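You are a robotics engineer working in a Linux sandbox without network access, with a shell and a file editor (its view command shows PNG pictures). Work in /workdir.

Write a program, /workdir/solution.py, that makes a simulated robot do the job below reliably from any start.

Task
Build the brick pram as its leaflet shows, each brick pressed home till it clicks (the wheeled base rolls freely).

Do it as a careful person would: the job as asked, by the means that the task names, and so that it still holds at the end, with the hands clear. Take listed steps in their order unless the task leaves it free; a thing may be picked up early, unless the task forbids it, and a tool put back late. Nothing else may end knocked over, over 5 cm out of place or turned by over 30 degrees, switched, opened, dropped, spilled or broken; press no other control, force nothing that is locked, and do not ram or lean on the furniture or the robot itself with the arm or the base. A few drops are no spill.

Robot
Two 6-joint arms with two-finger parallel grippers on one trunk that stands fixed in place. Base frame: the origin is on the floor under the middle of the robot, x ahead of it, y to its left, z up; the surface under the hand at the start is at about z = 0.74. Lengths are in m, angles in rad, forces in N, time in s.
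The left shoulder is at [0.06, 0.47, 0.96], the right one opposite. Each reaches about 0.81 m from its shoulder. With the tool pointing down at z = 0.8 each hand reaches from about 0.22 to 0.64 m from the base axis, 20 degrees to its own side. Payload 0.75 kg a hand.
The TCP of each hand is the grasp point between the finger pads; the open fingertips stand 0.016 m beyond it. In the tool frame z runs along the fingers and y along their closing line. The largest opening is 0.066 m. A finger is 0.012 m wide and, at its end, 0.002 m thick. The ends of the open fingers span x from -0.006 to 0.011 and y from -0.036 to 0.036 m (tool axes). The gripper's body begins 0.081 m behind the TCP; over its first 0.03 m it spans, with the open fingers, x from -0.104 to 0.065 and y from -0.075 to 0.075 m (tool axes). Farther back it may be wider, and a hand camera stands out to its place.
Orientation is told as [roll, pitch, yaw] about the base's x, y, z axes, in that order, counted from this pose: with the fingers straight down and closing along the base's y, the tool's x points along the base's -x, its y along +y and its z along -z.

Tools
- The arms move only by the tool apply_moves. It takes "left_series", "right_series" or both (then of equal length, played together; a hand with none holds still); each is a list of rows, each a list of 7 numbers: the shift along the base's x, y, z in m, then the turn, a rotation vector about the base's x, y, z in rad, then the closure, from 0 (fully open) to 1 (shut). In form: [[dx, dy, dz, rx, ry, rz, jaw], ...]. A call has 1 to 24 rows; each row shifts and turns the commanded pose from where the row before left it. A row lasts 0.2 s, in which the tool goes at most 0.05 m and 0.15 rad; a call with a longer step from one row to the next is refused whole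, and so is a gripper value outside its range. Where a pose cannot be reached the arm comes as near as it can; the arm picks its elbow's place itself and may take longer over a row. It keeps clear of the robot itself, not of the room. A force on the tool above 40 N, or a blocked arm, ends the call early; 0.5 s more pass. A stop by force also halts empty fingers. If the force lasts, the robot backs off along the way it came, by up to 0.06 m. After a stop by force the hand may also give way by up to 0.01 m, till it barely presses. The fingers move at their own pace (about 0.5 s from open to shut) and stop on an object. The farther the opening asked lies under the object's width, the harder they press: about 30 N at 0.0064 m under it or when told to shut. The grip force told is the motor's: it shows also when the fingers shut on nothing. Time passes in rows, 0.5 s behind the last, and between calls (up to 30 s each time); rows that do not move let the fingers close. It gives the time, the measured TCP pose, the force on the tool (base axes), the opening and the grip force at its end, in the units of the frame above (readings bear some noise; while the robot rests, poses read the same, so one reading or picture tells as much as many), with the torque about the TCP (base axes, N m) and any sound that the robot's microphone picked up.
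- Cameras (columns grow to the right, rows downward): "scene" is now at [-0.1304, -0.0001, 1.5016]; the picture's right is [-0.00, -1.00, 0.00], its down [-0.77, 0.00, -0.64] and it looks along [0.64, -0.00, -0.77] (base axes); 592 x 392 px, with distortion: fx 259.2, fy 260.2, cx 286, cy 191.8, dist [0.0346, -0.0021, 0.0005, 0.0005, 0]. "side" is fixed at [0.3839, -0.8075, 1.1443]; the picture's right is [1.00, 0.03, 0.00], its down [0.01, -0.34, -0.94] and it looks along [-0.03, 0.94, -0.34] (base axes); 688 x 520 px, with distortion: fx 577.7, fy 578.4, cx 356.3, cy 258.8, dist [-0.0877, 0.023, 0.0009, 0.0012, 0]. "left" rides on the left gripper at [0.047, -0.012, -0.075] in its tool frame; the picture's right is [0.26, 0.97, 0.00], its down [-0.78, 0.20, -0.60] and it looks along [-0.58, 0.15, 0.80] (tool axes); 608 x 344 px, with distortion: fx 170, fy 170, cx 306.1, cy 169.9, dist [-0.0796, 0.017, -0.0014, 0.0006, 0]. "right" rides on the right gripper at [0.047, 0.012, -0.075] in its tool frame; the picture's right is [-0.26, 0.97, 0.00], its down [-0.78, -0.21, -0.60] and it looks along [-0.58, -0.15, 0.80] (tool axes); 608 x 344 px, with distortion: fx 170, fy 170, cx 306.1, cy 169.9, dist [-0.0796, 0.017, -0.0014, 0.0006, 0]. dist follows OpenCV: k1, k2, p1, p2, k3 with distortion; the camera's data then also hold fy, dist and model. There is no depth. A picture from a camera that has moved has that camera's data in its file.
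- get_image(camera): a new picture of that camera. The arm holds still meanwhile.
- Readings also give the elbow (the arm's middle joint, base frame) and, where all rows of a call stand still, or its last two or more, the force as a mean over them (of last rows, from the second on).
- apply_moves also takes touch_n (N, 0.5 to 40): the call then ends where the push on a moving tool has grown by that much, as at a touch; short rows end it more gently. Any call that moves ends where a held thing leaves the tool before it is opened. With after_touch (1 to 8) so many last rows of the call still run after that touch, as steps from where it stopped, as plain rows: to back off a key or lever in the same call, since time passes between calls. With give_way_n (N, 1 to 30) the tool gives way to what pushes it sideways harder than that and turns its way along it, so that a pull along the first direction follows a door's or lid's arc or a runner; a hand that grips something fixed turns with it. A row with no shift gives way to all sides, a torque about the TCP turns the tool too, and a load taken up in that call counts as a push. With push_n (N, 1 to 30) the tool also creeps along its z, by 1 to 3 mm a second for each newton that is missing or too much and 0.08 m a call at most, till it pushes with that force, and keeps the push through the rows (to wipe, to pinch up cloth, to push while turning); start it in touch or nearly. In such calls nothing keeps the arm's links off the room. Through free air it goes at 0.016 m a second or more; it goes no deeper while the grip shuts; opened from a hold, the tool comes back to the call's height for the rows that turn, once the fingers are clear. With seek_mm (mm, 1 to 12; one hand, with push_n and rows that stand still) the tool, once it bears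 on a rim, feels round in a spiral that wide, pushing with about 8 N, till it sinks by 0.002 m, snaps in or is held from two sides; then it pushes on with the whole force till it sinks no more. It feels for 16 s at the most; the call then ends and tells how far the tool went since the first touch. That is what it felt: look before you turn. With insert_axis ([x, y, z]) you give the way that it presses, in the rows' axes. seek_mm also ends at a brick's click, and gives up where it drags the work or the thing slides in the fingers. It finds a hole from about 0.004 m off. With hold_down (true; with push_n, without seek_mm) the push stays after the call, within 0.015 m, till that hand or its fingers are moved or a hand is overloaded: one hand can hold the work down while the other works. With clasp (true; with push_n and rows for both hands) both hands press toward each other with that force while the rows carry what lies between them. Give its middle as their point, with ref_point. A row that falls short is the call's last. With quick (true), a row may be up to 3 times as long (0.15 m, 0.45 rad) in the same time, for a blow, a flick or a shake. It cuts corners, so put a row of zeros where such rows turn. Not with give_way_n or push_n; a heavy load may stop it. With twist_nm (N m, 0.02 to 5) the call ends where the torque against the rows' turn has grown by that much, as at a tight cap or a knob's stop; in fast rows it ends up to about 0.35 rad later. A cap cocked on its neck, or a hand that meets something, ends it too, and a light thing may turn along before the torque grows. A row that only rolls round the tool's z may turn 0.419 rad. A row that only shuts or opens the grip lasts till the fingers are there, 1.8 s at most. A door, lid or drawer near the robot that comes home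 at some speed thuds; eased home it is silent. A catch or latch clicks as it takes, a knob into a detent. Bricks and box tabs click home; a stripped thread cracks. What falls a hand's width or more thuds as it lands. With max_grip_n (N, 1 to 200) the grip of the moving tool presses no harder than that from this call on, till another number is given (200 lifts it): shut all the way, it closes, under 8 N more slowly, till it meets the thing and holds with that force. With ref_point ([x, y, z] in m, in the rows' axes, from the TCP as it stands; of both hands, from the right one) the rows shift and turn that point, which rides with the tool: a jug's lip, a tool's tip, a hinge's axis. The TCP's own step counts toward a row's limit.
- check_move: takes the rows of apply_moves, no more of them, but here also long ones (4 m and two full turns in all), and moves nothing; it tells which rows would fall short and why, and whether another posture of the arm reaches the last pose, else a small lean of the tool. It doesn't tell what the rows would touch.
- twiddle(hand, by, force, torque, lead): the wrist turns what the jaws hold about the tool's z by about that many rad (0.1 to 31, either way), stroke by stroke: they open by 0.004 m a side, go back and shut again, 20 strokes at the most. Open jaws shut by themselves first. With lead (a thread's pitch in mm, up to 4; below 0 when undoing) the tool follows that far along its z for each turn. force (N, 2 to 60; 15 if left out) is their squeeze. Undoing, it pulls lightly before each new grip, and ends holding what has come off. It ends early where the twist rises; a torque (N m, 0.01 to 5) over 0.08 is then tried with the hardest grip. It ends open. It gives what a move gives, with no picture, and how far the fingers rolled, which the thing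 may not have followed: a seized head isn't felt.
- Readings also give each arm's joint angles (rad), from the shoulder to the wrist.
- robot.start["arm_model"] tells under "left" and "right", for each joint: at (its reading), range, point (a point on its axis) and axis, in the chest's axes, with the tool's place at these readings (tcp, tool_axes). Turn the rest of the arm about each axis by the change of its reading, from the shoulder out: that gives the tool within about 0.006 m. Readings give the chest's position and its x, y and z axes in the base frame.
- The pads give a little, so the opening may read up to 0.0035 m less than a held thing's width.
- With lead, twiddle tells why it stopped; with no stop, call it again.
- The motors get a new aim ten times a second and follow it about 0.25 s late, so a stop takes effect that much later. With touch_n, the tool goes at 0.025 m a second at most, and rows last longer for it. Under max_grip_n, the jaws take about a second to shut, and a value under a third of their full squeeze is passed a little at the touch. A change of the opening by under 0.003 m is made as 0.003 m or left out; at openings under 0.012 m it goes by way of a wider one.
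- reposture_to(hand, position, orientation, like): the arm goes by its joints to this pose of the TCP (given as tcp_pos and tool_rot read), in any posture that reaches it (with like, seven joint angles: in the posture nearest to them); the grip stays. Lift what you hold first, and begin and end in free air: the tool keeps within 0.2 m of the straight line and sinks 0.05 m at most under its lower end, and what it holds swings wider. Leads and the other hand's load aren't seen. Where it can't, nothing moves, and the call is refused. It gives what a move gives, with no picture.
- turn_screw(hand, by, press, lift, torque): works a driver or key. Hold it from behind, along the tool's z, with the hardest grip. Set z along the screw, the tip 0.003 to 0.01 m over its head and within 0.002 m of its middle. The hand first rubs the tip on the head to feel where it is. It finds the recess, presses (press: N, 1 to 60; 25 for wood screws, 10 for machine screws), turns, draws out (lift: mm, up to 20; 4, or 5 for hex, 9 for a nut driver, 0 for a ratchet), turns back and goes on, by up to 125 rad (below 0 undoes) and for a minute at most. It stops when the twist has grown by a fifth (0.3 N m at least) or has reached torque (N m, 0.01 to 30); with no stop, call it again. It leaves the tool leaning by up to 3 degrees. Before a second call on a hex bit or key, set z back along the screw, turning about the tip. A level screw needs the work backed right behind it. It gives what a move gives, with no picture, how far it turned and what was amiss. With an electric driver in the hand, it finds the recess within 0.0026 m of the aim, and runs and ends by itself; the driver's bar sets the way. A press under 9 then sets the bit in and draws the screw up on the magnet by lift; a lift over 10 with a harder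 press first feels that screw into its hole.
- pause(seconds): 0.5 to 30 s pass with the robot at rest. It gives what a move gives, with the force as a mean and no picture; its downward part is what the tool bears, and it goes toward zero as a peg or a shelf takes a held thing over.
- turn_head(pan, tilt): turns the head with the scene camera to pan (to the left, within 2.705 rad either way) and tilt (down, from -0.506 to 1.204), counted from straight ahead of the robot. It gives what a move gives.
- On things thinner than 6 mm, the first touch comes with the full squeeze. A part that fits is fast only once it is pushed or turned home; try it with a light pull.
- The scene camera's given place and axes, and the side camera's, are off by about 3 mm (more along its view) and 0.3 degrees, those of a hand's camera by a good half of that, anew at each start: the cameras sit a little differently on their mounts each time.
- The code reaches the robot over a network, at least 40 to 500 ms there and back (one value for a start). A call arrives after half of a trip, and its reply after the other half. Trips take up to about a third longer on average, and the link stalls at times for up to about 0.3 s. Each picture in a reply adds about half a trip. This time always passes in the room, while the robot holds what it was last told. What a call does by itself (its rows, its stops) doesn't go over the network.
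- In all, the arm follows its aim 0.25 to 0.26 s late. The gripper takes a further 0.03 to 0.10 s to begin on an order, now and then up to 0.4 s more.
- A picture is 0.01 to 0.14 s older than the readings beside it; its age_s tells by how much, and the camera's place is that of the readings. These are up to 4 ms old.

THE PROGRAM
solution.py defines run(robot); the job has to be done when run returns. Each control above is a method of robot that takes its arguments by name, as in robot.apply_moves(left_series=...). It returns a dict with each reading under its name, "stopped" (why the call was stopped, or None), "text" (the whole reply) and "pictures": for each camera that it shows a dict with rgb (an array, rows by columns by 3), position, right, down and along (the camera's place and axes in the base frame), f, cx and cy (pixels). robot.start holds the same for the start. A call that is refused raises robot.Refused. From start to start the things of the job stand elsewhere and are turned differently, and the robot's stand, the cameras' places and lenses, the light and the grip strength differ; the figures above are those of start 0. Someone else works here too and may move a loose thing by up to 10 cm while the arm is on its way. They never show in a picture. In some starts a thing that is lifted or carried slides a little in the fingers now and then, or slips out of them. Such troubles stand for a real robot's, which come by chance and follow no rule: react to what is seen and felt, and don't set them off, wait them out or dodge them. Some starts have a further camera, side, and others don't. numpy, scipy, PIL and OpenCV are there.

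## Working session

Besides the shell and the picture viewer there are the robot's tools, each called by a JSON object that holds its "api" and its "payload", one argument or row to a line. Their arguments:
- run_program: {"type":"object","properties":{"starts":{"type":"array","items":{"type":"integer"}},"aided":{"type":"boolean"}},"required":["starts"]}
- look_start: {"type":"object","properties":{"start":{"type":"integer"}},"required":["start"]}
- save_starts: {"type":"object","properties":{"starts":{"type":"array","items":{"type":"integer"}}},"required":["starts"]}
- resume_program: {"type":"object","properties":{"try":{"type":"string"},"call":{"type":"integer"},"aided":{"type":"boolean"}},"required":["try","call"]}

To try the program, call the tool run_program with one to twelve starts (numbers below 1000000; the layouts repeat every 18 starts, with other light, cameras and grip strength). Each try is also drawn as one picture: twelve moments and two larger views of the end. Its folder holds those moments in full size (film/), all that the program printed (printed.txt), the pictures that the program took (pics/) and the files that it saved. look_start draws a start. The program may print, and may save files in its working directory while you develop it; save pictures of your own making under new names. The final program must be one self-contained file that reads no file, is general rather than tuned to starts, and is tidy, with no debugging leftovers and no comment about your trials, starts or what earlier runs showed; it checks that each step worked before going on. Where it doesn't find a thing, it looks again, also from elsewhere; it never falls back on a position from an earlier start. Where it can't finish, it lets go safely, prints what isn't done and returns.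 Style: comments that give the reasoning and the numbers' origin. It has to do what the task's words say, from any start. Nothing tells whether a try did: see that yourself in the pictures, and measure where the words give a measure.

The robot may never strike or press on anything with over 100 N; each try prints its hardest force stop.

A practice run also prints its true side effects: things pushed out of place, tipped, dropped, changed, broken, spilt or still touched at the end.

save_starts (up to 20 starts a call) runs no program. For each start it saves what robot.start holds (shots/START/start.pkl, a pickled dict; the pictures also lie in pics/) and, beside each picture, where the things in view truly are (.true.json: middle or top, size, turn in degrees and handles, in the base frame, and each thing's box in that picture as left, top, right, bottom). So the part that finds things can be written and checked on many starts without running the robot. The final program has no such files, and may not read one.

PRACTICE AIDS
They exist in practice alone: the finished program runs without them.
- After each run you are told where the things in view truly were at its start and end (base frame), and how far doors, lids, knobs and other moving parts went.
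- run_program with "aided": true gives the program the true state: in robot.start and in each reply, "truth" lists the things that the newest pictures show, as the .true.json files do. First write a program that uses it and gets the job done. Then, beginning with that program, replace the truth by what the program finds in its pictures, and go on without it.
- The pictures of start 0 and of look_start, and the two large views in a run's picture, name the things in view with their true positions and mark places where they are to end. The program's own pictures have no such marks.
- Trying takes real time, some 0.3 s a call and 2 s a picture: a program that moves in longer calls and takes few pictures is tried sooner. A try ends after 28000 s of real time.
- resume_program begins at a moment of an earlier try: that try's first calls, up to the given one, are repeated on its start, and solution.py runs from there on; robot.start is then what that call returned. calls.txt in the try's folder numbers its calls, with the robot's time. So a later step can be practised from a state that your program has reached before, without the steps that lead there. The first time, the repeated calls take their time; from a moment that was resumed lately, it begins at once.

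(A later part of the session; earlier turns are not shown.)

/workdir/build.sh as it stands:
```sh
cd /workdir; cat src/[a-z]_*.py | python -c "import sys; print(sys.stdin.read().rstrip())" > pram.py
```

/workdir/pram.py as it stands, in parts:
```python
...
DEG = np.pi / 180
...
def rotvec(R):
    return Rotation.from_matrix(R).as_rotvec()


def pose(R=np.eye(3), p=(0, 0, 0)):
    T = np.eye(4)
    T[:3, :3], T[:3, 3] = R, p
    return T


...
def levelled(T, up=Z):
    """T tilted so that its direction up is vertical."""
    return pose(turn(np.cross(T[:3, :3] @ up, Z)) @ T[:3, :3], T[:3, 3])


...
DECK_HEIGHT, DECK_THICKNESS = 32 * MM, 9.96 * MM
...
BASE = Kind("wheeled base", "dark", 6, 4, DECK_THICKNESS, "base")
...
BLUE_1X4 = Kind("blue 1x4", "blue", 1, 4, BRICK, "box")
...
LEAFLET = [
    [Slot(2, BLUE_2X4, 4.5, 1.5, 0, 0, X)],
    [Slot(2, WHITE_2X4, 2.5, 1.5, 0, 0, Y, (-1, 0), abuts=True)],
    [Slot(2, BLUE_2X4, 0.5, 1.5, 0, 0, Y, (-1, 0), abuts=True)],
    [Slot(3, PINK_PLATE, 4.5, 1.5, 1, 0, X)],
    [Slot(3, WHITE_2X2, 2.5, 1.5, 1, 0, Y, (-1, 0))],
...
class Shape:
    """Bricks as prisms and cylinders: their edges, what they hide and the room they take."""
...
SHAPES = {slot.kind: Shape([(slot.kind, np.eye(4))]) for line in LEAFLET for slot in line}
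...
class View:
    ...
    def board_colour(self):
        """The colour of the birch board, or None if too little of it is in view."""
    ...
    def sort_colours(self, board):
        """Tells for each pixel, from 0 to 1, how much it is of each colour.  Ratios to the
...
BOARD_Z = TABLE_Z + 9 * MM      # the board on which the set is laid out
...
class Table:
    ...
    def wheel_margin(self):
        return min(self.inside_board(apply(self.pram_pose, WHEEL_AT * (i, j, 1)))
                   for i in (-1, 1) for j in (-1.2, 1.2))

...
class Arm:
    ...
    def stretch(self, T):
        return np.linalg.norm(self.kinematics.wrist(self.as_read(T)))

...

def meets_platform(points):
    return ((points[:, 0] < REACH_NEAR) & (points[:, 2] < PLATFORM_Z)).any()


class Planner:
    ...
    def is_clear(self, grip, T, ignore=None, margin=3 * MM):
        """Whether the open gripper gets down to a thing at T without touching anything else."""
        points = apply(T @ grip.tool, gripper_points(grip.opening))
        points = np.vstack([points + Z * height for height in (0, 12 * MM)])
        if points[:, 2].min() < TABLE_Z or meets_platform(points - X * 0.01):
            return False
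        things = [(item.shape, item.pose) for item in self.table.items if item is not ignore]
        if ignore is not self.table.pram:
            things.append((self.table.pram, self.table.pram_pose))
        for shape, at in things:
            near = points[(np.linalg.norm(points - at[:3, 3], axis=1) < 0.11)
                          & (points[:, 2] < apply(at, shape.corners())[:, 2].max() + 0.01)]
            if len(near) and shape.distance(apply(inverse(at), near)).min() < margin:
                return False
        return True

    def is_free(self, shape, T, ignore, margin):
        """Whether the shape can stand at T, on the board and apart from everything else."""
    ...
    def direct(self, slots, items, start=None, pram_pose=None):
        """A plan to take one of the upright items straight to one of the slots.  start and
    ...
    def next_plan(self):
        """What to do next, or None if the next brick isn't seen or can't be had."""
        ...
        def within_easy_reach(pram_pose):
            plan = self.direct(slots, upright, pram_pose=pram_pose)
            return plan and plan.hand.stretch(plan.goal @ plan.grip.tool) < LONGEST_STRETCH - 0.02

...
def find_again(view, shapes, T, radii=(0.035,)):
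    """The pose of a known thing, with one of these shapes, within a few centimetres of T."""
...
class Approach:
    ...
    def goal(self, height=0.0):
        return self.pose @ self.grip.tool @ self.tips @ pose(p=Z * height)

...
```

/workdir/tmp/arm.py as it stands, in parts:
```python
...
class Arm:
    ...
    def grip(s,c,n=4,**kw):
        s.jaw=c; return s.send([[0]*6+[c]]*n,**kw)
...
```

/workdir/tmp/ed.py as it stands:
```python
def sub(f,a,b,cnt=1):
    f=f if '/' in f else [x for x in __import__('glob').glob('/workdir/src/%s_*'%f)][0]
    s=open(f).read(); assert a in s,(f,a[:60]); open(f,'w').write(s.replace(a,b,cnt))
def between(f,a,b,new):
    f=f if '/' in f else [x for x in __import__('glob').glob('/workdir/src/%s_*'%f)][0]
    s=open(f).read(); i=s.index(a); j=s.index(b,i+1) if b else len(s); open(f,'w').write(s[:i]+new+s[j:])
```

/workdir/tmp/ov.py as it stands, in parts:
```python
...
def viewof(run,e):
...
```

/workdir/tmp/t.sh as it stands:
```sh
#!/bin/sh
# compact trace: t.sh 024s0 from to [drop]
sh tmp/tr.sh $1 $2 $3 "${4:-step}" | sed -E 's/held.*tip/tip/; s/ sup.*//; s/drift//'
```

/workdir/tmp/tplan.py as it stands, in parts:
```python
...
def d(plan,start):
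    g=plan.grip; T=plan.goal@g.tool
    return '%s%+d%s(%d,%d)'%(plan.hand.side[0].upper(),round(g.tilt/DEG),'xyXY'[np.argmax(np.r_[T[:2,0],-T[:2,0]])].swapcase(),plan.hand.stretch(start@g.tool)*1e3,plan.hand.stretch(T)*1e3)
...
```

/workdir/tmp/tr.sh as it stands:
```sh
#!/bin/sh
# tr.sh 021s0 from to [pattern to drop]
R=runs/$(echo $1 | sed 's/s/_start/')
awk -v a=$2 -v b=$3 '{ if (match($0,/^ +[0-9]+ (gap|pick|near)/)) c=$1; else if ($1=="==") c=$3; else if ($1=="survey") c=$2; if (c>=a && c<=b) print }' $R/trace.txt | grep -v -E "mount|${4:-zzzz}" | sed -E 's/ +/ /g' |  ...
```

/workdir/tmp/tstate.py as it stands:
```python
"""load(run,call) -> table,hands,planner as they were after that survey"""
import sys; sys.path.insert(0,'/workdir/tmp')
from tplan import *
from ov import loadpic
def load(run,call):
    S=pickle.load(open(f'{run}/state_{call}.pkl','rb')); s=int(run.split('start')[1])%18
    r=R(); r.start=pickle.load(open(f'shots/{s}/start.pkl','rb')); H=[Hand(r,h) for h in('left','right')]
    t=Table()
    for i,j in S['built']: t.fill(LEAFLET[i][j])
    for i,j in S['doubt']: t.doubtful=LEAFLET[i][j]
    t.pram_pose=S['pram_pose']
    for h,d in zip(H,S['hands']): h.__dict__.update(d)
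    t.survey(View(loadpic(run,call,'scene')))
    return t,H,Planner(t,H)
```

```bash
cd /workdir && sed -n 65p tmp/dev.py && grep -n "PRAM_NEAREST\|def bear\|_can_press\|within_easy_reach" pram.py && python3 -c "import pram" && cat solution.py | head -5
```

```text
def plook(r,f,*a,**k): LOG.append(('gap',dict(call=CNT['calls'],slot=(f.slot.kind.name,f.slot.pose),square=f.square,gap=f.gap(),clicks=f.hand.clicks,load=f.0,side=f.hand.side))); tr('    %d gap '%CNT['calls'],f6(f.gap()),'load %4.1f'%f.hand.effort,' held',f6(offset(inverse(f.grip.tool),f.hand.held)),' tip %.1f %.1f'%tuple(rotvec(f.pram_pose[:3,:3])[:2]/DEG),truthline(),'sup %.2f %.2f'%(STATE['sup_brick'],STATE['sup_pram']))
1056:    def bear(self, load):
1239:PRAM_NEAREST = 0.375        # then a hand that leans back from its hood clears the robot's platform
1398:    def _can_press(plan):
1411:                    and (self._can_press(plan) if plan.slot
1492:        front = max(table.board[:, 0].min() + PRAM_MARGIN, PRAM_NEAREST)
1529:        def within_easy_reach(pram_pose):
1538:            plan = plan or self.pram_move(0.02, within_easy_reach)
1546:            plan = plan or self.pram_move(-0.05, within_easy_reach) or self.pram_move(0.01)
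import sys; sys.path.insert(0,'/workdir')
from pram import *
import pickle,re
def run(robot):
    B=Builder(robot); robot.turn_head(pan=0.0,tilt=0.98); B.survey(); out=[]
```

```bash
cd /workdir && sed -i 's/load=f\.0,/load=f.hand.effort,/' tmp/dev.py && python3 -c "
import sys; sys.path.insert(0,'tmp'); import dev"
(timeout 500 python3 tmp/tplan.py 0 1 2 3 4 5 6 7 8 > tmp/p1.txt 2>&1 &) ; timeout 500 python3 tmp/tplan.py 9 10 11 12 13 14 15 16 17 > tmp/p2.txt 2>&1; sleep 3; cat tmp/p1.txt tmp/p2.txt | sed -E 's/ +/ /g' | cut -c1-330
python3 - <<'EOF'
import sys; sys.path.insert(0,'/workdir/tmp')
from tstate import *
t,H,P=load('runs/038_start27',678); t.pram_pose[0,3]+=0.004
t0=time.time(); p=P.next_plan(); print(p and (p.item is t.pram,p.goal[:2,3],p.hand.side,p.grip.tilt/DEG),time.time()-t0)
from ov import viewof
L,=pickle.load(open('runs/038_start22/log.pkl','rb'))
for c in (722,729):
    e=[d for k,d in L if k=='loc' and d['call']==c and d['key']=='pram'][0]
    v=viewof('runs/038_start22',e); v.sort_colours(v.board_colour()); sh=Shape([(BASE,np.eye(4))]+[({k.name:k for k in SHAPES}[n],p) for n,p in e['built']])
    T=levelled(e['guess']); T[2,3]=BOARD_Z+DECK_HEIGHT
    try: print(c,(find_again(v,[sh],T,(0.03,0.07))[:3,3]-T[:3,3])*1e3)
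    except Setback as x: print(x)
EOF
```

```text
9 0s pram->0.46,-0.00 L+42X(575,534) L+35y(494,550) . . L+35y(498,549) . . . . L+20y(422,540) . . . . . L-26Y(552,552)
10 0s pram->0.40,-0.00 R+30X(557,525) L+28y(473,526) . . L+28y(460,525) . . . . L+20y(383,507) . . . . . R+12Y(551,551)
11 13s pram->0.46,-0.00 R+42X(567,535) L+35y(510,552) . . L+35y(506,551) . . pram->0.46,-0.03 R+30X(552,527) . . L+35y(422,527) . . pram->0.46,0.01 R+42X(498,538) . . . L-26Y(545,545)
12 0s pram->0.40,-0.00 L+36X(554,517) L+28y(453,525) . . L+28y(449,525) . . . . L+20y(372,507) . . . . . R+12Y(551,551)
13 1s pram->0.38,-0.08 R+20X(470,462) R+20Y(333,472) . MOVE blue 2x4L+20y(512,490) up 1.00 . L+35y(444,545) . . . . L+28y(364,528) . . . . . R+12Y(478,478)
14 0s pram->0.40,-0.00 R+36X(549,516) L+20y(483,542) . . L+20y(464,543) . . . . L+20y(379,504) . . . . . L+12y(549,549)
15 0s pram->0.38,-0.00 L+20X(524,527) L+20y(398,526) . . L+20y(389,526) . . . . L+20y(310,490) . . . . . L+12y(535,535)
16 0s pram->0.38,0.01 L+20X(515,514) L+20y(399,515) . . L+20y(394,515) . . . . L+20y(318,478) . . . . . L+12y(523,523)
17 0s pram->0.38,0.01 L+20X(494,514) L+20y(362,515) . . L+20y(353,515) . . . . L+20y(275,478) . . . . . L+12y(523,523)
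None 2.635831356048584
722 [43.976  1.259  0.133]
729 [43.808  1.094  0.192]
```

```bash
cd /workdir; cat tmp/p1.txt | sed -E 's/ +/ /g' | cut -c1-260; pgrep -fa tplan
```

```text
0 1s pram->0.38,-0.00 L+20X(528,528) L+20y(372,526) . . L+20y(351,526) . . . . L+20y(267,490) . . . MOVE yellow 1x4L+20x(396,417) up 1.00 . MOVE black 1x4 plateL+20x(335,355) up 1.00 . L+12y(535,535)
1 0s pram->0.38,-0.00 R+20X(547,527) L+20y(436,526) . . L+20y(411,526) . . . . L+20y(325,490) . . . . . L+12y(535,535)
2 0s pram->0.40,-0.00 L+36X(554,518) L+28y(453,526) . . L+28y(449,526) . . . . L+20y(372,508) . . . . . L-26Y(518,518)
3 0s pram->0.38,-0.00 R+20X(547,527) L+20y(443,526) . . L+20y(419,526) . . . . L+20y(335,490) . . . . . L+12y(535,535)
4 0s pram->0.38,-0.00 R+20X(546,527) L+20y(442,526) . . L+20y(419,526) . . . . L+20y(334,490) . . . . . L+12y(535,535)
5 0s pram->0.40,-0.00 R+30X(539,525) L+28y(473,526) . . L+28y(457,525) . . . . L+20y(379,507) . . . . . L+12y(552,552)
6 0s pram->0.40,0.01 L+20X(548,524) L+20y(449,529) . . L+20y(447,529) . . . . L+20y(371,490) . . . . . L+12y(535,535)
7 70s pram->0.38,-0.00 R+20X(477,527) L+20y(432,526) . . L+20y(396,526) . . . . L+20y(309,490) . . STUCK
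8 1s pram->0.38,-0.00 R+20X(477,527) L+20y(432,526) . . L+20y(396,526) . . . . L+20y(309,490) . . . MOVE yellow 1x4L+3x(439,466) up 1.00 . MOVE black 1x4 plateL+20x(400,404) up 1.00 . L+12y(535,535)
```

```bash
cd /workdir && python3 - <<'EOF'
import sys; sys.path.insert(0,'tmp')
from ed import *
sub('g','meets_platform(points - X * 0.01)','meets_platform(points)')
EOF
sh build.sh; timeout 200 python3 tmp/tplan.py 0 7 8 | sed -E 's/ +/ /g' | cut -c1-260
python3 - <<'EOF'
import sys; sys.path.insert(0,'/workdir/tmp')
from tstate import *
t,H,P=load('runs/038_start27',678); t.pram_pose[0,3]+=0.004
print(t.pram_pose[:3,3],t.wheel_margin(),np.degrees(rotvec(t.pram_pose[:3,:3])))
it=[i for i in t.items if i.kind==BLUE_1X4]; slot=[LEAFLET[5][1]]
for y in (0,-0.015,-0.03,-0.045,-0.06,-0.075):
    G=pose(p=(0.451,y,BOARD_Z+DECK_HEIGHT)); p=P.direct(slot,it,pram_pose=G)
    print(y,P.is_free(t.pram,G,t.pram,0.03),p and (p.hand.side,p.hand.stretch(p.goal@p.grip.tool)))
print([(i.kind.name,i.pose[:2,3].round(3).tolist()) for i in t.items])
EOF
```

```text
0 0s pram->0.38,-0.00 L+20X(528,528) L+20y(372,526) . . L+20y(351,526) . . . . L+20y(267,490) . . . . . L+12y(535,535)
7 1s pram->0.38,-0.00 R+20X(477,527) L+20y(432,526) . . L+20y(396,526) . . . . R+20Y(367,490) . . MOVE yellow roundR+20Y(226,224) up 0.00 MOVE yellow roundR+40y(296,278) up 0.98 . . . L+12y(535,535)
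8 0s pram->0.38,-0.00 R+20X(477,527) L+20y(432,526) . . L+20y(396,526) . . . . R+20Y(367,490) . . . . . L+12y(535,535)
[0.446 0.004 0.781] 0.03156780968614479 [-0.    0.   -0.38]
0 True None
-0.015 True ('right', np.float64(0.5760982129917348))
-0.03 True ('right', np.float64(0.5656724696488434))
-0.045 False ('right', np.float64(0.5554561502269763))
-0.06 False ('right', np.float64(0.5454610221925346))
-0.075 False ('right', np.float64(0.5356994667140114))
[('blue 1x4', [0.558, -0.219]), ('red 2x4', [0.476, 0.343]), ('red 2x4', [0.543, -0.146]), ('red slope', [0.474, -0.15]), ('yellow 1x4', [0.415, 0.195]), ('yellow round', [0.405, -0.278]), ('yellow round', [0.42, 0.37]), ('black 1x4 plate', [0.419, 0.295])]
```

```bash
cd /workdir && python3 - <<'EOF'
import sys; sys.path.insert(0,'tmp')
from ed import *
sub('g','LONGEST_STRETCH - 0.02','LONGEST_STRETCH - 0.01')
EOF
sh build.sh; sh tmp/t.sh 038s29 474 508 'urge' | cut -c1-110 | head -40; sh tmp/t.sh 038s29 972 1027 'step|urge' | cut -c1-130;  sh tmp/t.sh 038s20 180 239 'step|urge|pick' | cut -c1-100
```

```text
 survey 474 8/8 worst 4mm 4deg pram -1 1 -0deg
== call 474 real 1406s: left wheeled base -> None tilt 36 camside [0.8 0. ] stretch 537
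 477 near entry 10.0 level True lean [1.32 0.168 0.001] bias [ 4.469 2.301 -0.971]
 480 pick -0.76 2.39 28.06 -2.98 -0.79 0.45 lean 1.2 -0.0
 step 6.4/ 1.4 45.7/ 26.7 -59.2/-55.4 17.8/ 7.9 53.3/ 45.8 -50.5/-37.3
 step 3.3/ 0.5 17.0/ 4.3 . 10.1/ 7.3 . -14.3/-10.4
 step 5.7/ 1.4 18.4/ 1.6 . . 9.2/ 10.9 . 
 step 3.3/ 1.1 17.3/ 2.1 . 8.2/ -1.1 . -10.8/ 1.1
 485 pick -0.84 2.38 27.62 -3.58 -0.77 0.62 lean 1.2 -0.0
 step 7.2/ 6.4 50.3/ 34.9 -68.9/-74.6 14.8/ 13.5 64.5/ 61.8 -58.6/-54.7
 step . 17.6/ 3.6 . 4.5/ 0.3 6.2/ 14.3 -7.9/ -0.9
 step . 18.0/ 3.4 . 4.1/ -0.2 . -6.7/ -0.4
 step . 16.9/ 0.0 . 10.1/ 0.0 4.2/ 1.2 -12.0/ -0.0
 490 pick -0.94 2.29 27.64 -3.26 -0.59 0.80 lean 1.2 -0.0
 step 6.6/ 8.4 47.1/ 32.7 -58.6/-62.3 . 51.0/ 47.4 -45.3/-35.7
 step . 17.2/ 2.3 . 3.2/ 1.3 8.1/ 3.6 -4.6/ -3.3
 step . 17.0/ 0.3 . 4.2/ -1.6 9.0/ 1.8 -3.6/ 0.1
 step . 16.7/ 1.4 . 6.1/ 4.1 7.3/ 8.9 -4.0/ -1.4
 495 pick -0.85 2.25 28.00 -2.79 -0.95 0.61 lean 1.2 -0.0
 step . 45.6/ 27.5 -62.0/-60.4 22.1/ 17.4 46.7/ 40.6 -58.6/-52.8
 step . 18.0/ 1.6 . . 3.4/ 1.7 -2.4/ -1.2
 step . 17.3/ 1.6 . 3.3/ 1.6 4.6/ 7.9 -3.7/ -0.2
 step . 18.0/ 7.1 . 2.9/ 3.6 . -4.9/ -3.8
 500 pick -0.64 2.26 27.07 -4.23 -0.32 0.23 lean 1.2 -0.0
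>> Setback at the blue 1x4 of step 4: the hand does not settle over it.
 survey 508 8/8 worst 4mm 4deg pram -2 -0 -0deg
== call 508 real 1493s: right blue 1x4 -> [16. 24. 19.2] tilt -26 camside [-0.1 -0.9] stretch 570
 survey 972 2/2 worst 2mm 3deg pram -3 1 1deg; blue 2x4->black 1x4 plate d14 y-2
== call 972 real 2955s: right wheeled base -> None tilt 42 camside [0.7 0. ] stretch 541
 974 near entry 10.0 level True lean [ 1.106 3.317 -0.075] bias [-0.399 -0.82 0.448]
 977 pick -0.70 0.85 17.31 0.13 0.28 -0.21 lean 1.8 1.5
 980 pick -0.40 0.14 14.18 0.09 0.68 -0.30 lean 1.8 1.5
 sink 7.7 swing 0.0
 982 pick -0.03 -0.75 7.88 -0.19 0.73 -0.60 lean 1.8 1.5
 984 pick -0.32 0.78 -0.62 0.20 0.33 -0.15 lean 1.8 1.5
 survey 998 2/2 worst 2mm 2deg pram -2 1 0deg
== call 998 real 3021s: left wheeled base -> None tilt 36 camside [0.8 0. ] stretch 531
 1001 near entry 10.0 level True lean [ 0.407 1.041 -0.011] bias [ 0.746 3.188 -2.664]
 1004 pick -0.81 0.42 18.57 -0.27 0.28 0.03 lean 1.1 -0.1
 1007 pick -0.68 -0.51 14.08 -0.24 0.31 -0.23 lean 1.1 -0.1
 sink 7.6 swing 0.0
 1009 pick -1.08 -0.46 8.40 -0.20 0.61 -0.08 lean 1.1 -0.1
 1011 pick -1.10 -1.05 -0.13 -0.11 0.13 0.07 lean 1.1 -0.1
 survey 1026 2/2 worst 2mm 3deg pram 0 -0 0deg
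== call 1026 real 3090s: left yellow 1x4 -> [40. 0. 57.6] tilt 35 camside [ 0. -0.8] stretch 557
 1027 near entry 12.6 level True lean [ 1.119 -0.129 -0. ] bias [ 0.669 4.247 -1.916]
 181 gap -10.54 9.24 51.43 -0.27 -0.96 2.99 load 2.4 tip 0.0 -0.0
 183 gap -5.15 -0.25 28.30 0.13 0.28 0.11 load 0.6 tip 0.0 0.0
 185 gap -2.60 -0.13 29.00 0.59 -0.70 -0.20 load -20.3 tip -0.0 0.0
 187 gap -2.29 1.30 10.27 0.41 -0.05 0.02 load 2.6 tip 0.0 -0.0
 190 gap -0.05 3.83 7.63 0.15 0.02 0.85 load -10.2 tip -0.0 -0.0
 line_up -> True
 sink 5.5 swing -6.1
 194 gap -0.08 1.39 3.92 -0.05 0.08 0.66 load 3.9 tip -0.0 -0.1
 196 gap 0.01 1.20 3.84 -0.11 -0.38 0.77 load 3.8 tip -0.0 0.0
 198 gap 0.64 0.03 2.53 -0.05 0.07 -0.02 load 2.6 tip -0.1 0.2
 slide -> True
 push 12.0 read 15.3  0.5 0.0 -0.5
 200 gap 0.67 0.02 2.09 -0.08 -0.29 0.06 load 11.8 tip 0.0 0.2
 push 17.6 read 19.2  -0.7 0.1 -1.4
 202 gap 0.61 0.03 1.14 -0.08 0.00 -0.02 load 17.7 tip -0.0 0.1
 push 23.2 read 21.6  -1.6 0.0 -3.2
 204 gap 0.51 0.05 -0.55 -0.05 0.20 -0.03 load 23.2 tip -0.0 0.1
 push 28.799999999999997 read 33.9  -0.6 0.0 -3.3
 206 gap 0.57 -0.02 -0.60 -0.20 -0.23 0.09 load 30.1 tip -0.0 0.1
 press -> True
 survey 214 11/12 worst 4mm 7deg pram -4 -3 0deg; white 2x2->white 2x2 d3 y17
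== call 214 real 551s: right wheeled base -> [-32. 0. 0.] tilt 20 camside [0.9 0. ] stretch 526
 216 near entry 0.0 level True lean [-0.323 0.372 -0.001] bias [-2.597 0.591 -1.459]
 217 find_brick 0.25 -0.09 0.98 0.00 0.11 0.04
 sink 4.0 swing 0.0
 push 10 read 15.5  0.8 -0.2 -0.2
 push 17 read 16.9  -0.4 -0.2 -0.4
 !! 230 apply_moves ['heard: click']
 push 24 read 27.0  0.6 -0.2 -0.5
 234 find_brick 0.21 -0.04 0.46 -0.00 -0.30 -0.02
 survey 239 11/11 worst 4mm 7deg pram -0 1 0deg; white 2x2->white 2x2 d2 y17
== call 239 real 619s: left pink 2x2 plate -> [32. 0. 19.2] tilt 28 camside [ 0. -0.9] stretch 525
```

```bash
cd /workdir && ls && wc -l src/*.py pram.py && cat tmp/dev.py && cat tmp/wrap_normal.py && cat build.sh
```

```text
__pycache__
build.sh
pics
pram.py
runs
shots
solution.py
src
src_036
src_038
start0
tmp
    92 src/a_head.py
   286 src/b_shapes.py
   276 src/c_vision.py
   184 src/d_survey.py
   268 src/e_arm.py
   117 src/f_hand.py
   325 src/g_plan.py
   587 src/h_skills.py
   114 src/i_main.py
  2249 pram.py
  4498 total
"""dev wrapper: logging around pram.py"""
import sys,pickle,time,traceback,builtins
sys.path.insert(0,'/workdir'); sys.path.insert(0,'/workdir/tmp')
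import numpy as np, pram
from pram import *
np.set_printoptions(precision=2,suppress=True,linewidth=220)
LOG=[]; TR=None; CNT=dict(move=0,pic=0,calls=0); STATE={}
def tr(*a): builtins.print(*a,file=TR,flush=True)
def f6(d): return ' '.join('%6.2f'%x for x in np.r_[d[:3]*1e3,d[3:]/DEG])
class Rob:
    def __init__(s,r): s.r=r; s.start=r.start; s.Refused=r.Refused
    def __getattr__(s,n):
        f=getattr(s.r,n)
        def g(**k):
            r=f(**k); CNT['calls']+=1
            if n=='get_image':
                if r.get('heard') or r['text']!='taken': tr('     !!PIC',CNT['calls'],r['text'][:100])
                CNT['pic']+=1; STATE['pic']=r['pictures'][k['camera']]; STATE['truth']=r.get('truth'); STATE['cam']=k['camera']
            else:
                CNT['move']+=1
                ex=[l for l in r['text'].split('\n') if l.strip() and not l.startswith(('left_','right_','chest','head','clock','stops so far','left joints','right joints'))]
                if ex: tr('     !!',CNT['calls'],n,ex)
            STATE['clock']=r.get('clock',STATE.get('clock'))
            return r
        return g
def wrap(cls,name,pre=None,post=None):
    f=getattr(cls,name)
    def g(*a,**k):
        if pre: pre(*a,**k)
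        r=f(*a,**k)
        if post: post(r,*a,**k)
        return r
    setattr(cls,name,g)
def keyof(shape):
    for k,v in SHAPES.items():
        if v is shape: return k.name
    return 'pram' if shape.patches else 'fingers'
_loc=pram.locate
def locate(view,shape,guess,sigma,*a,**k):
    T=_loc(view,shape,guess,sigma,*a,**k)
    STATE['sup_'+('pram' if keyof(shape)=='pram' else 'brick')]=sup=support(view,shape,T).mean() if shape.patches else 0
    LOG.append(('loc',dict(sup=sup,call=CNT['calls'],cam=STATE['cam'],key=keyof(shape),built=[(x.kind.name,x.pose) for x in STATE['B'].table.built],guess=guess,sigma=sigma,T=T,vpose=view.pose,screens=[(keyof(a),b,c) for a,b,c in view.screens],width=STATE.get('w'),tool=STATE.get('tool'))))
    return T
pram.locate=locate
def prelook(h): STATE['w']=h.width; STATE['tool']=h.tool
def postlook(v,h): LOG.append(('look',dict(call=CNT['calls'],side=h.side,angles=h.angles,aim=h.aim,read=h.read_pose,lean=h.lean,bias=h.bias,mount=h.mount,width=h.width,truth=STATE['truth'])))
wrap(Hand,'look',prelook,postlook)
wrap(Hand,'register',post=lambda r,h,seen,exp,level=True,axes=0:LOG.append(('reg',dict(call=CNT['calls'],side=h.side,angles=h.angles,aim=h.aim,read=h.read_pose,lean=h.lean,bias=h.bias,level=level,T=r,phase=STATE.get('phase')))))
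wrap(Hand,'_calibrate',post=lambda r,h,v:tr('   mount',h.side,f6(h.mount_errors[-1])))
def ptrim(h,miss,resp,tol): STATE['q']=h.angles
_step=Arm.step
def step(h,c):
    q=h.angles; _step(h,c); LOG.append(('step',dict(call=CNT['calls'],side=h.side,want=c,got=h.angles-q,learnt=h.learnt.copy(),J=h.jacobian))); tr('       step',' '.join('%5.1f/%5.1f'%(a*1e3,b*1e3) if a else '     .     ' for a,b in zip(c,h.angles-q)))
Arm.step=step
wrap(Hand,'sink',pre=lambda h,g,c,d,sw=0:tr('       sink %.1f swing %.1f'%(d*1e3,sw*1e3)))
wrap(Arm,'push',post=lambda r,h,s,f,*a,**k:tr('       push',f,'read %.1f'%h.force,'drift %.1f %.1f %.1f'%tuple((h.read_pose[:3,3]-s[:3,3])*1e3)))
wrap(Arm,'urge',post=lambda r,h,j,a:tr('       urge',j,'%.1f'%(a*1e3)))
def psight(r,p,height,again=True):
    if again: tr('    %d pick'%CNT['calls'],f6(offset(p.goal(),p.hand.tool@p.tips)),' lean %.1f %.1f'%tuple(rotvec(p.hand.lean)[:2]/DEG),'sup %.2f'%STATE['sup_pram' if keyof(p.shape)=='pram' else 'sup_brick'])
wrap(Approach,'sight',post=psight)
wrap(Approach,'come_near',post=lambda r,p:tr('    %d near'%CNT['calls'],'entry %.1f'%(p.grip.entry*1e3),'level',p.level,' lean',rotvec(p.hand.lean)/DEG,'bias',p.hand.bias*1e3))
def truthline():
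    T=STATE['truth'] or []; b=[t for t in T if 'base' in t['name']]
    return ' T '+' '.join('%d/%d'%(round(t['foot_top_z'][0]*1e3),t['tilt']) for t in T if 'base' in t['name'] or ('yellow' in t['name'] or 'black' in t['name']) and t['centre'][2]>0.81) if any('yellow' in t['name'] and t['centre'][2]>0.81 for t in T) else ''
def plook(r,f,*a,**k): LOG.append(('gap',dict(call=CNT['calls'],slot=(f.slot.kind.name,f.slot.pose),square=f.square,gap=f.gap(),clicks=f.hand.clicks,load=f.hand.effort,side=f.hand.side))); tr('    %d gap '%CNT['calls'],f6(f.gap()),'load %4.1f'%f.hand.effort,' held',f6(offset(inverse(f.grip.tool),f.hand.held)),' tip %.1f %.1f'%tuple(rotvec(f.pram_pose[:3,:3])[:2]/DEG),truthline(),'sup %.2f %.2f'%(STATE['sup_brick'],STATE['sup_pram']))
wrap(Fitting,'look',post=plook); wrap(Fitting,'come_near',post=plook)
for _n in ('line_up','slide','lift','press'): wrap(Fitting,_n,post=lambda r,f,*a,_n=_n,**k:tr('   ',_n,'->',r))
wrap(Fitting,'touch',post=lambda r,f:r or tr('    touch -> False'))
wrap(Review,'find_brick',post=lambda r,f:tr('   %d find_brick'%CNT['calls'],None if r is None else f6(offset(np.eye(4),r))))
wrap(Fitting,'run',pre=lambda f:STATE.update(phase='fit')); wrap(Pickup,'run',pre=lambda f:STATE.update(phase='pick'))
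def pplan(B,plan):
    T=plan.goal@plan.grip.tool
    tr('== call %d real %.0fs: %s %s -> %s tilt %d camside %s stretch %d'%(CNT['calls'],time.time()-STATE['t0'],plan.hand.side,getattr(plan.item,'kind',BASE).name,plan.slot and plan.slot.pose[:3,3]*1e3,round(plan.grip.tilt/DEG),T[:2,0].round(1),plan.hand.stretch(T)*1e3))
wrap(Builder,'carry_out',pre=pplan)
def psurvey(r,B):
    t=B.table; pickle.dump((LOG,),open('log.pkl','wb'))
    pickle.dump(dict(v=2,built=[[(i,j) for i,l in enumerate(LEAFLET) for j,x in enumerate(l) if x is b][0] for b in t.built],pram_pose=t.pram_pose,doubt=[(i,j) for i,l in enumerate(LEAFLET) for j,x in enumerate(l) if x is t.doubtful],hands=[{k:getattr(h,k) for k in('lean','bias','aim','mount','mount_errors','learnt','closure','board_colour')} for h in B.hands]),open('state_%d.pkl'%CNT['calls'],'wb'))
    if STATE['truth']:
        import tsurvey; tr('  survey',CNT['calls'],tsurvey.check(t,STATE['truth']))
    else: tr('  survey',CNT['calls'],len(t.items),'/',len(t.missing()),t.pram_pose[:2,3]*1e3)
wrap(Builder,'survey',post=psurvey)
def run(robot,stop_after=99,max_setbacks=None,resume=None,tilts=None,doubt=None):
    global TR
    TR=open('trace.txt','w'); STATE['t0']=time.time(); STATE['truth']=None
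    if max_setbacks: pram.MOST_PLANS=max_setbacks
    def pr(*a):
        tr('>>',*a)
        if not str(a[0]).startswith('Fitted'): builtins.print(CNT['calls'],*a)
    pram.print=pr
    B=STATE['B']=Builder(Rob(robot))
    if tilts:
        rnd=np.random.default_rng(int(abs(robot.start['left_tcp_pos'][0])*1e4))
        def retilt(p):
            t=list(pram.TILTS); x=rnd.choice(tilts)*DEG; t.sort(key=lambda a:abs(a-x)); pram.TILTS[:]=t
        wrap(Planner,'next_plan',pre=retilt)
    if resume=='auto':
        import glob; resume=None; c=robot.start.get('clock',0); best=0.8
        for f in glob.glob('/workdir/runs/*/state_*.pkl') if c>1 else []:
            n=int(f.split('_')[-1][:-4]); R=f.rsplit('/',1)[0]
            try: l=[l for l in open(R+'/calls.txt') if l.split()[0]==str(n)][0]
            except Exception: continue
            if abs(float(l.split()[1])-c)<best: best=abs(float(l.split()[1])-c); resume=f
        builtins.print('resume',resume and resume[13:])
    if resume:
        S=pickle.load(open(resume,'rb')); CNT['calls']=int(resume.split('_')[-1][:-4])
        old=lambda i,j:(i,j) if S.get('v') else {(0,0):(1,0),(1,0):(2,0),(1,1):(0,0)}.get((i,j),(i+1,j))
        S['built']=[old(*x) for x in S['built']]; S['doubt']=[old(*x) for x in S.get('doubt',[])]
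        for i,j in S['built']: B.table.fill(LEAFLET[i][j])
        B.table.pram_pose=S['pram_pose']
        for i,j in doubt or S.get('doubt',[]): B.table.doubtful=LEAFLET[i][j]
        for h,d in zip(B.hands,S['hands']): h.__dict__.update(d)
    class Done(Exception): pass
    def chk(b):
        if len(b.table.built)>=stop_after: raise Done
    wrap(Builder,'survey',pre=chk)
    try: B.run()
    except Done: pass
    except Exception: tr(traceback.format_exc()); builtins.print(traceback.format_exc()[-250:])
    finally:
        pickle.dump((LOG,),open('log.pkl','wb')); builtins.print('built',len(B.table.built),CNT,'%.0fs'%(time.time()-STATE['t0']))

def hover(robot):
    """hover over every item and keep what inspect would get"""
    global TR
    TR=open('trace.txt','w'); STATE['t0']=time.time(); STATE['truth']=None
    B=STATE['B']=Builder(Rob(robot)); B.robot.turn_head(pan=0.0,tilt=0.98); B.survey(); out=[]; truth0=STATE['truth']; scene=STATE['pic']
    t=B.table; rnd=np.random.default_rng(int(abs(robot.start['left_tcp_pos'][0])*1e4))
    for item in list(t.items):
        slots=[s for s in t.missing() if s.kind==item.kind]
        keep=t.pram_pose; plan=None
        P=[Plan(B.planner._cost(h,item.kind,g._replace(tool=same@g.tool),item.pose,item.pose),h,item,g._replace(tool=same@g.tool),item.pose,slots[0]) for h in B.hands for g in slot_grips(slots[0]) for same in symmetries(item.kind)]
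        P=[p._replace(cost=p.cost+rnd.random()*0.12) for p in P if p.cost is not None]
        plan=B.planner._first_sound(P)
        if plan is None: builtins.print('no plan',item.kind.name); continue
        pk=Pickup(t,plan); h=plan.hand
        near=pk.goal(pk.grip.entry+0.03)@inverse(pk.tips)
        try:
            if not h.parked: h.rise(0.04)
            h.travel(moved(near,Z*0.03),near); v=h.look()
        except Setback as e: builtins.print(e); continue
        out.append(dict(pic=STATE['pic'],vpose=v.pose,tool=h.tool,width=h.width,board_colour=h.board_colour,kind=item.kind.name,pose=item.pose,board=t.board,level=pk.level,truth=STATE['truth'],truth0=truth0,tilt=plan.grip.tilt,side=h.side))
    pickle.dump((scene,out),open('hover.pkl','wb'))
import sys; sys.path.insert(0,'/workdir/tmp')
import dev
def run(robot): dev.run(robot,stop_after=99,max_setbacks=6,resume='auto')
cd /workdir; cat src/[a-z]_*.py | python -c "import sys; print(sys.stdin.read().rstrip())" > pram.py
```

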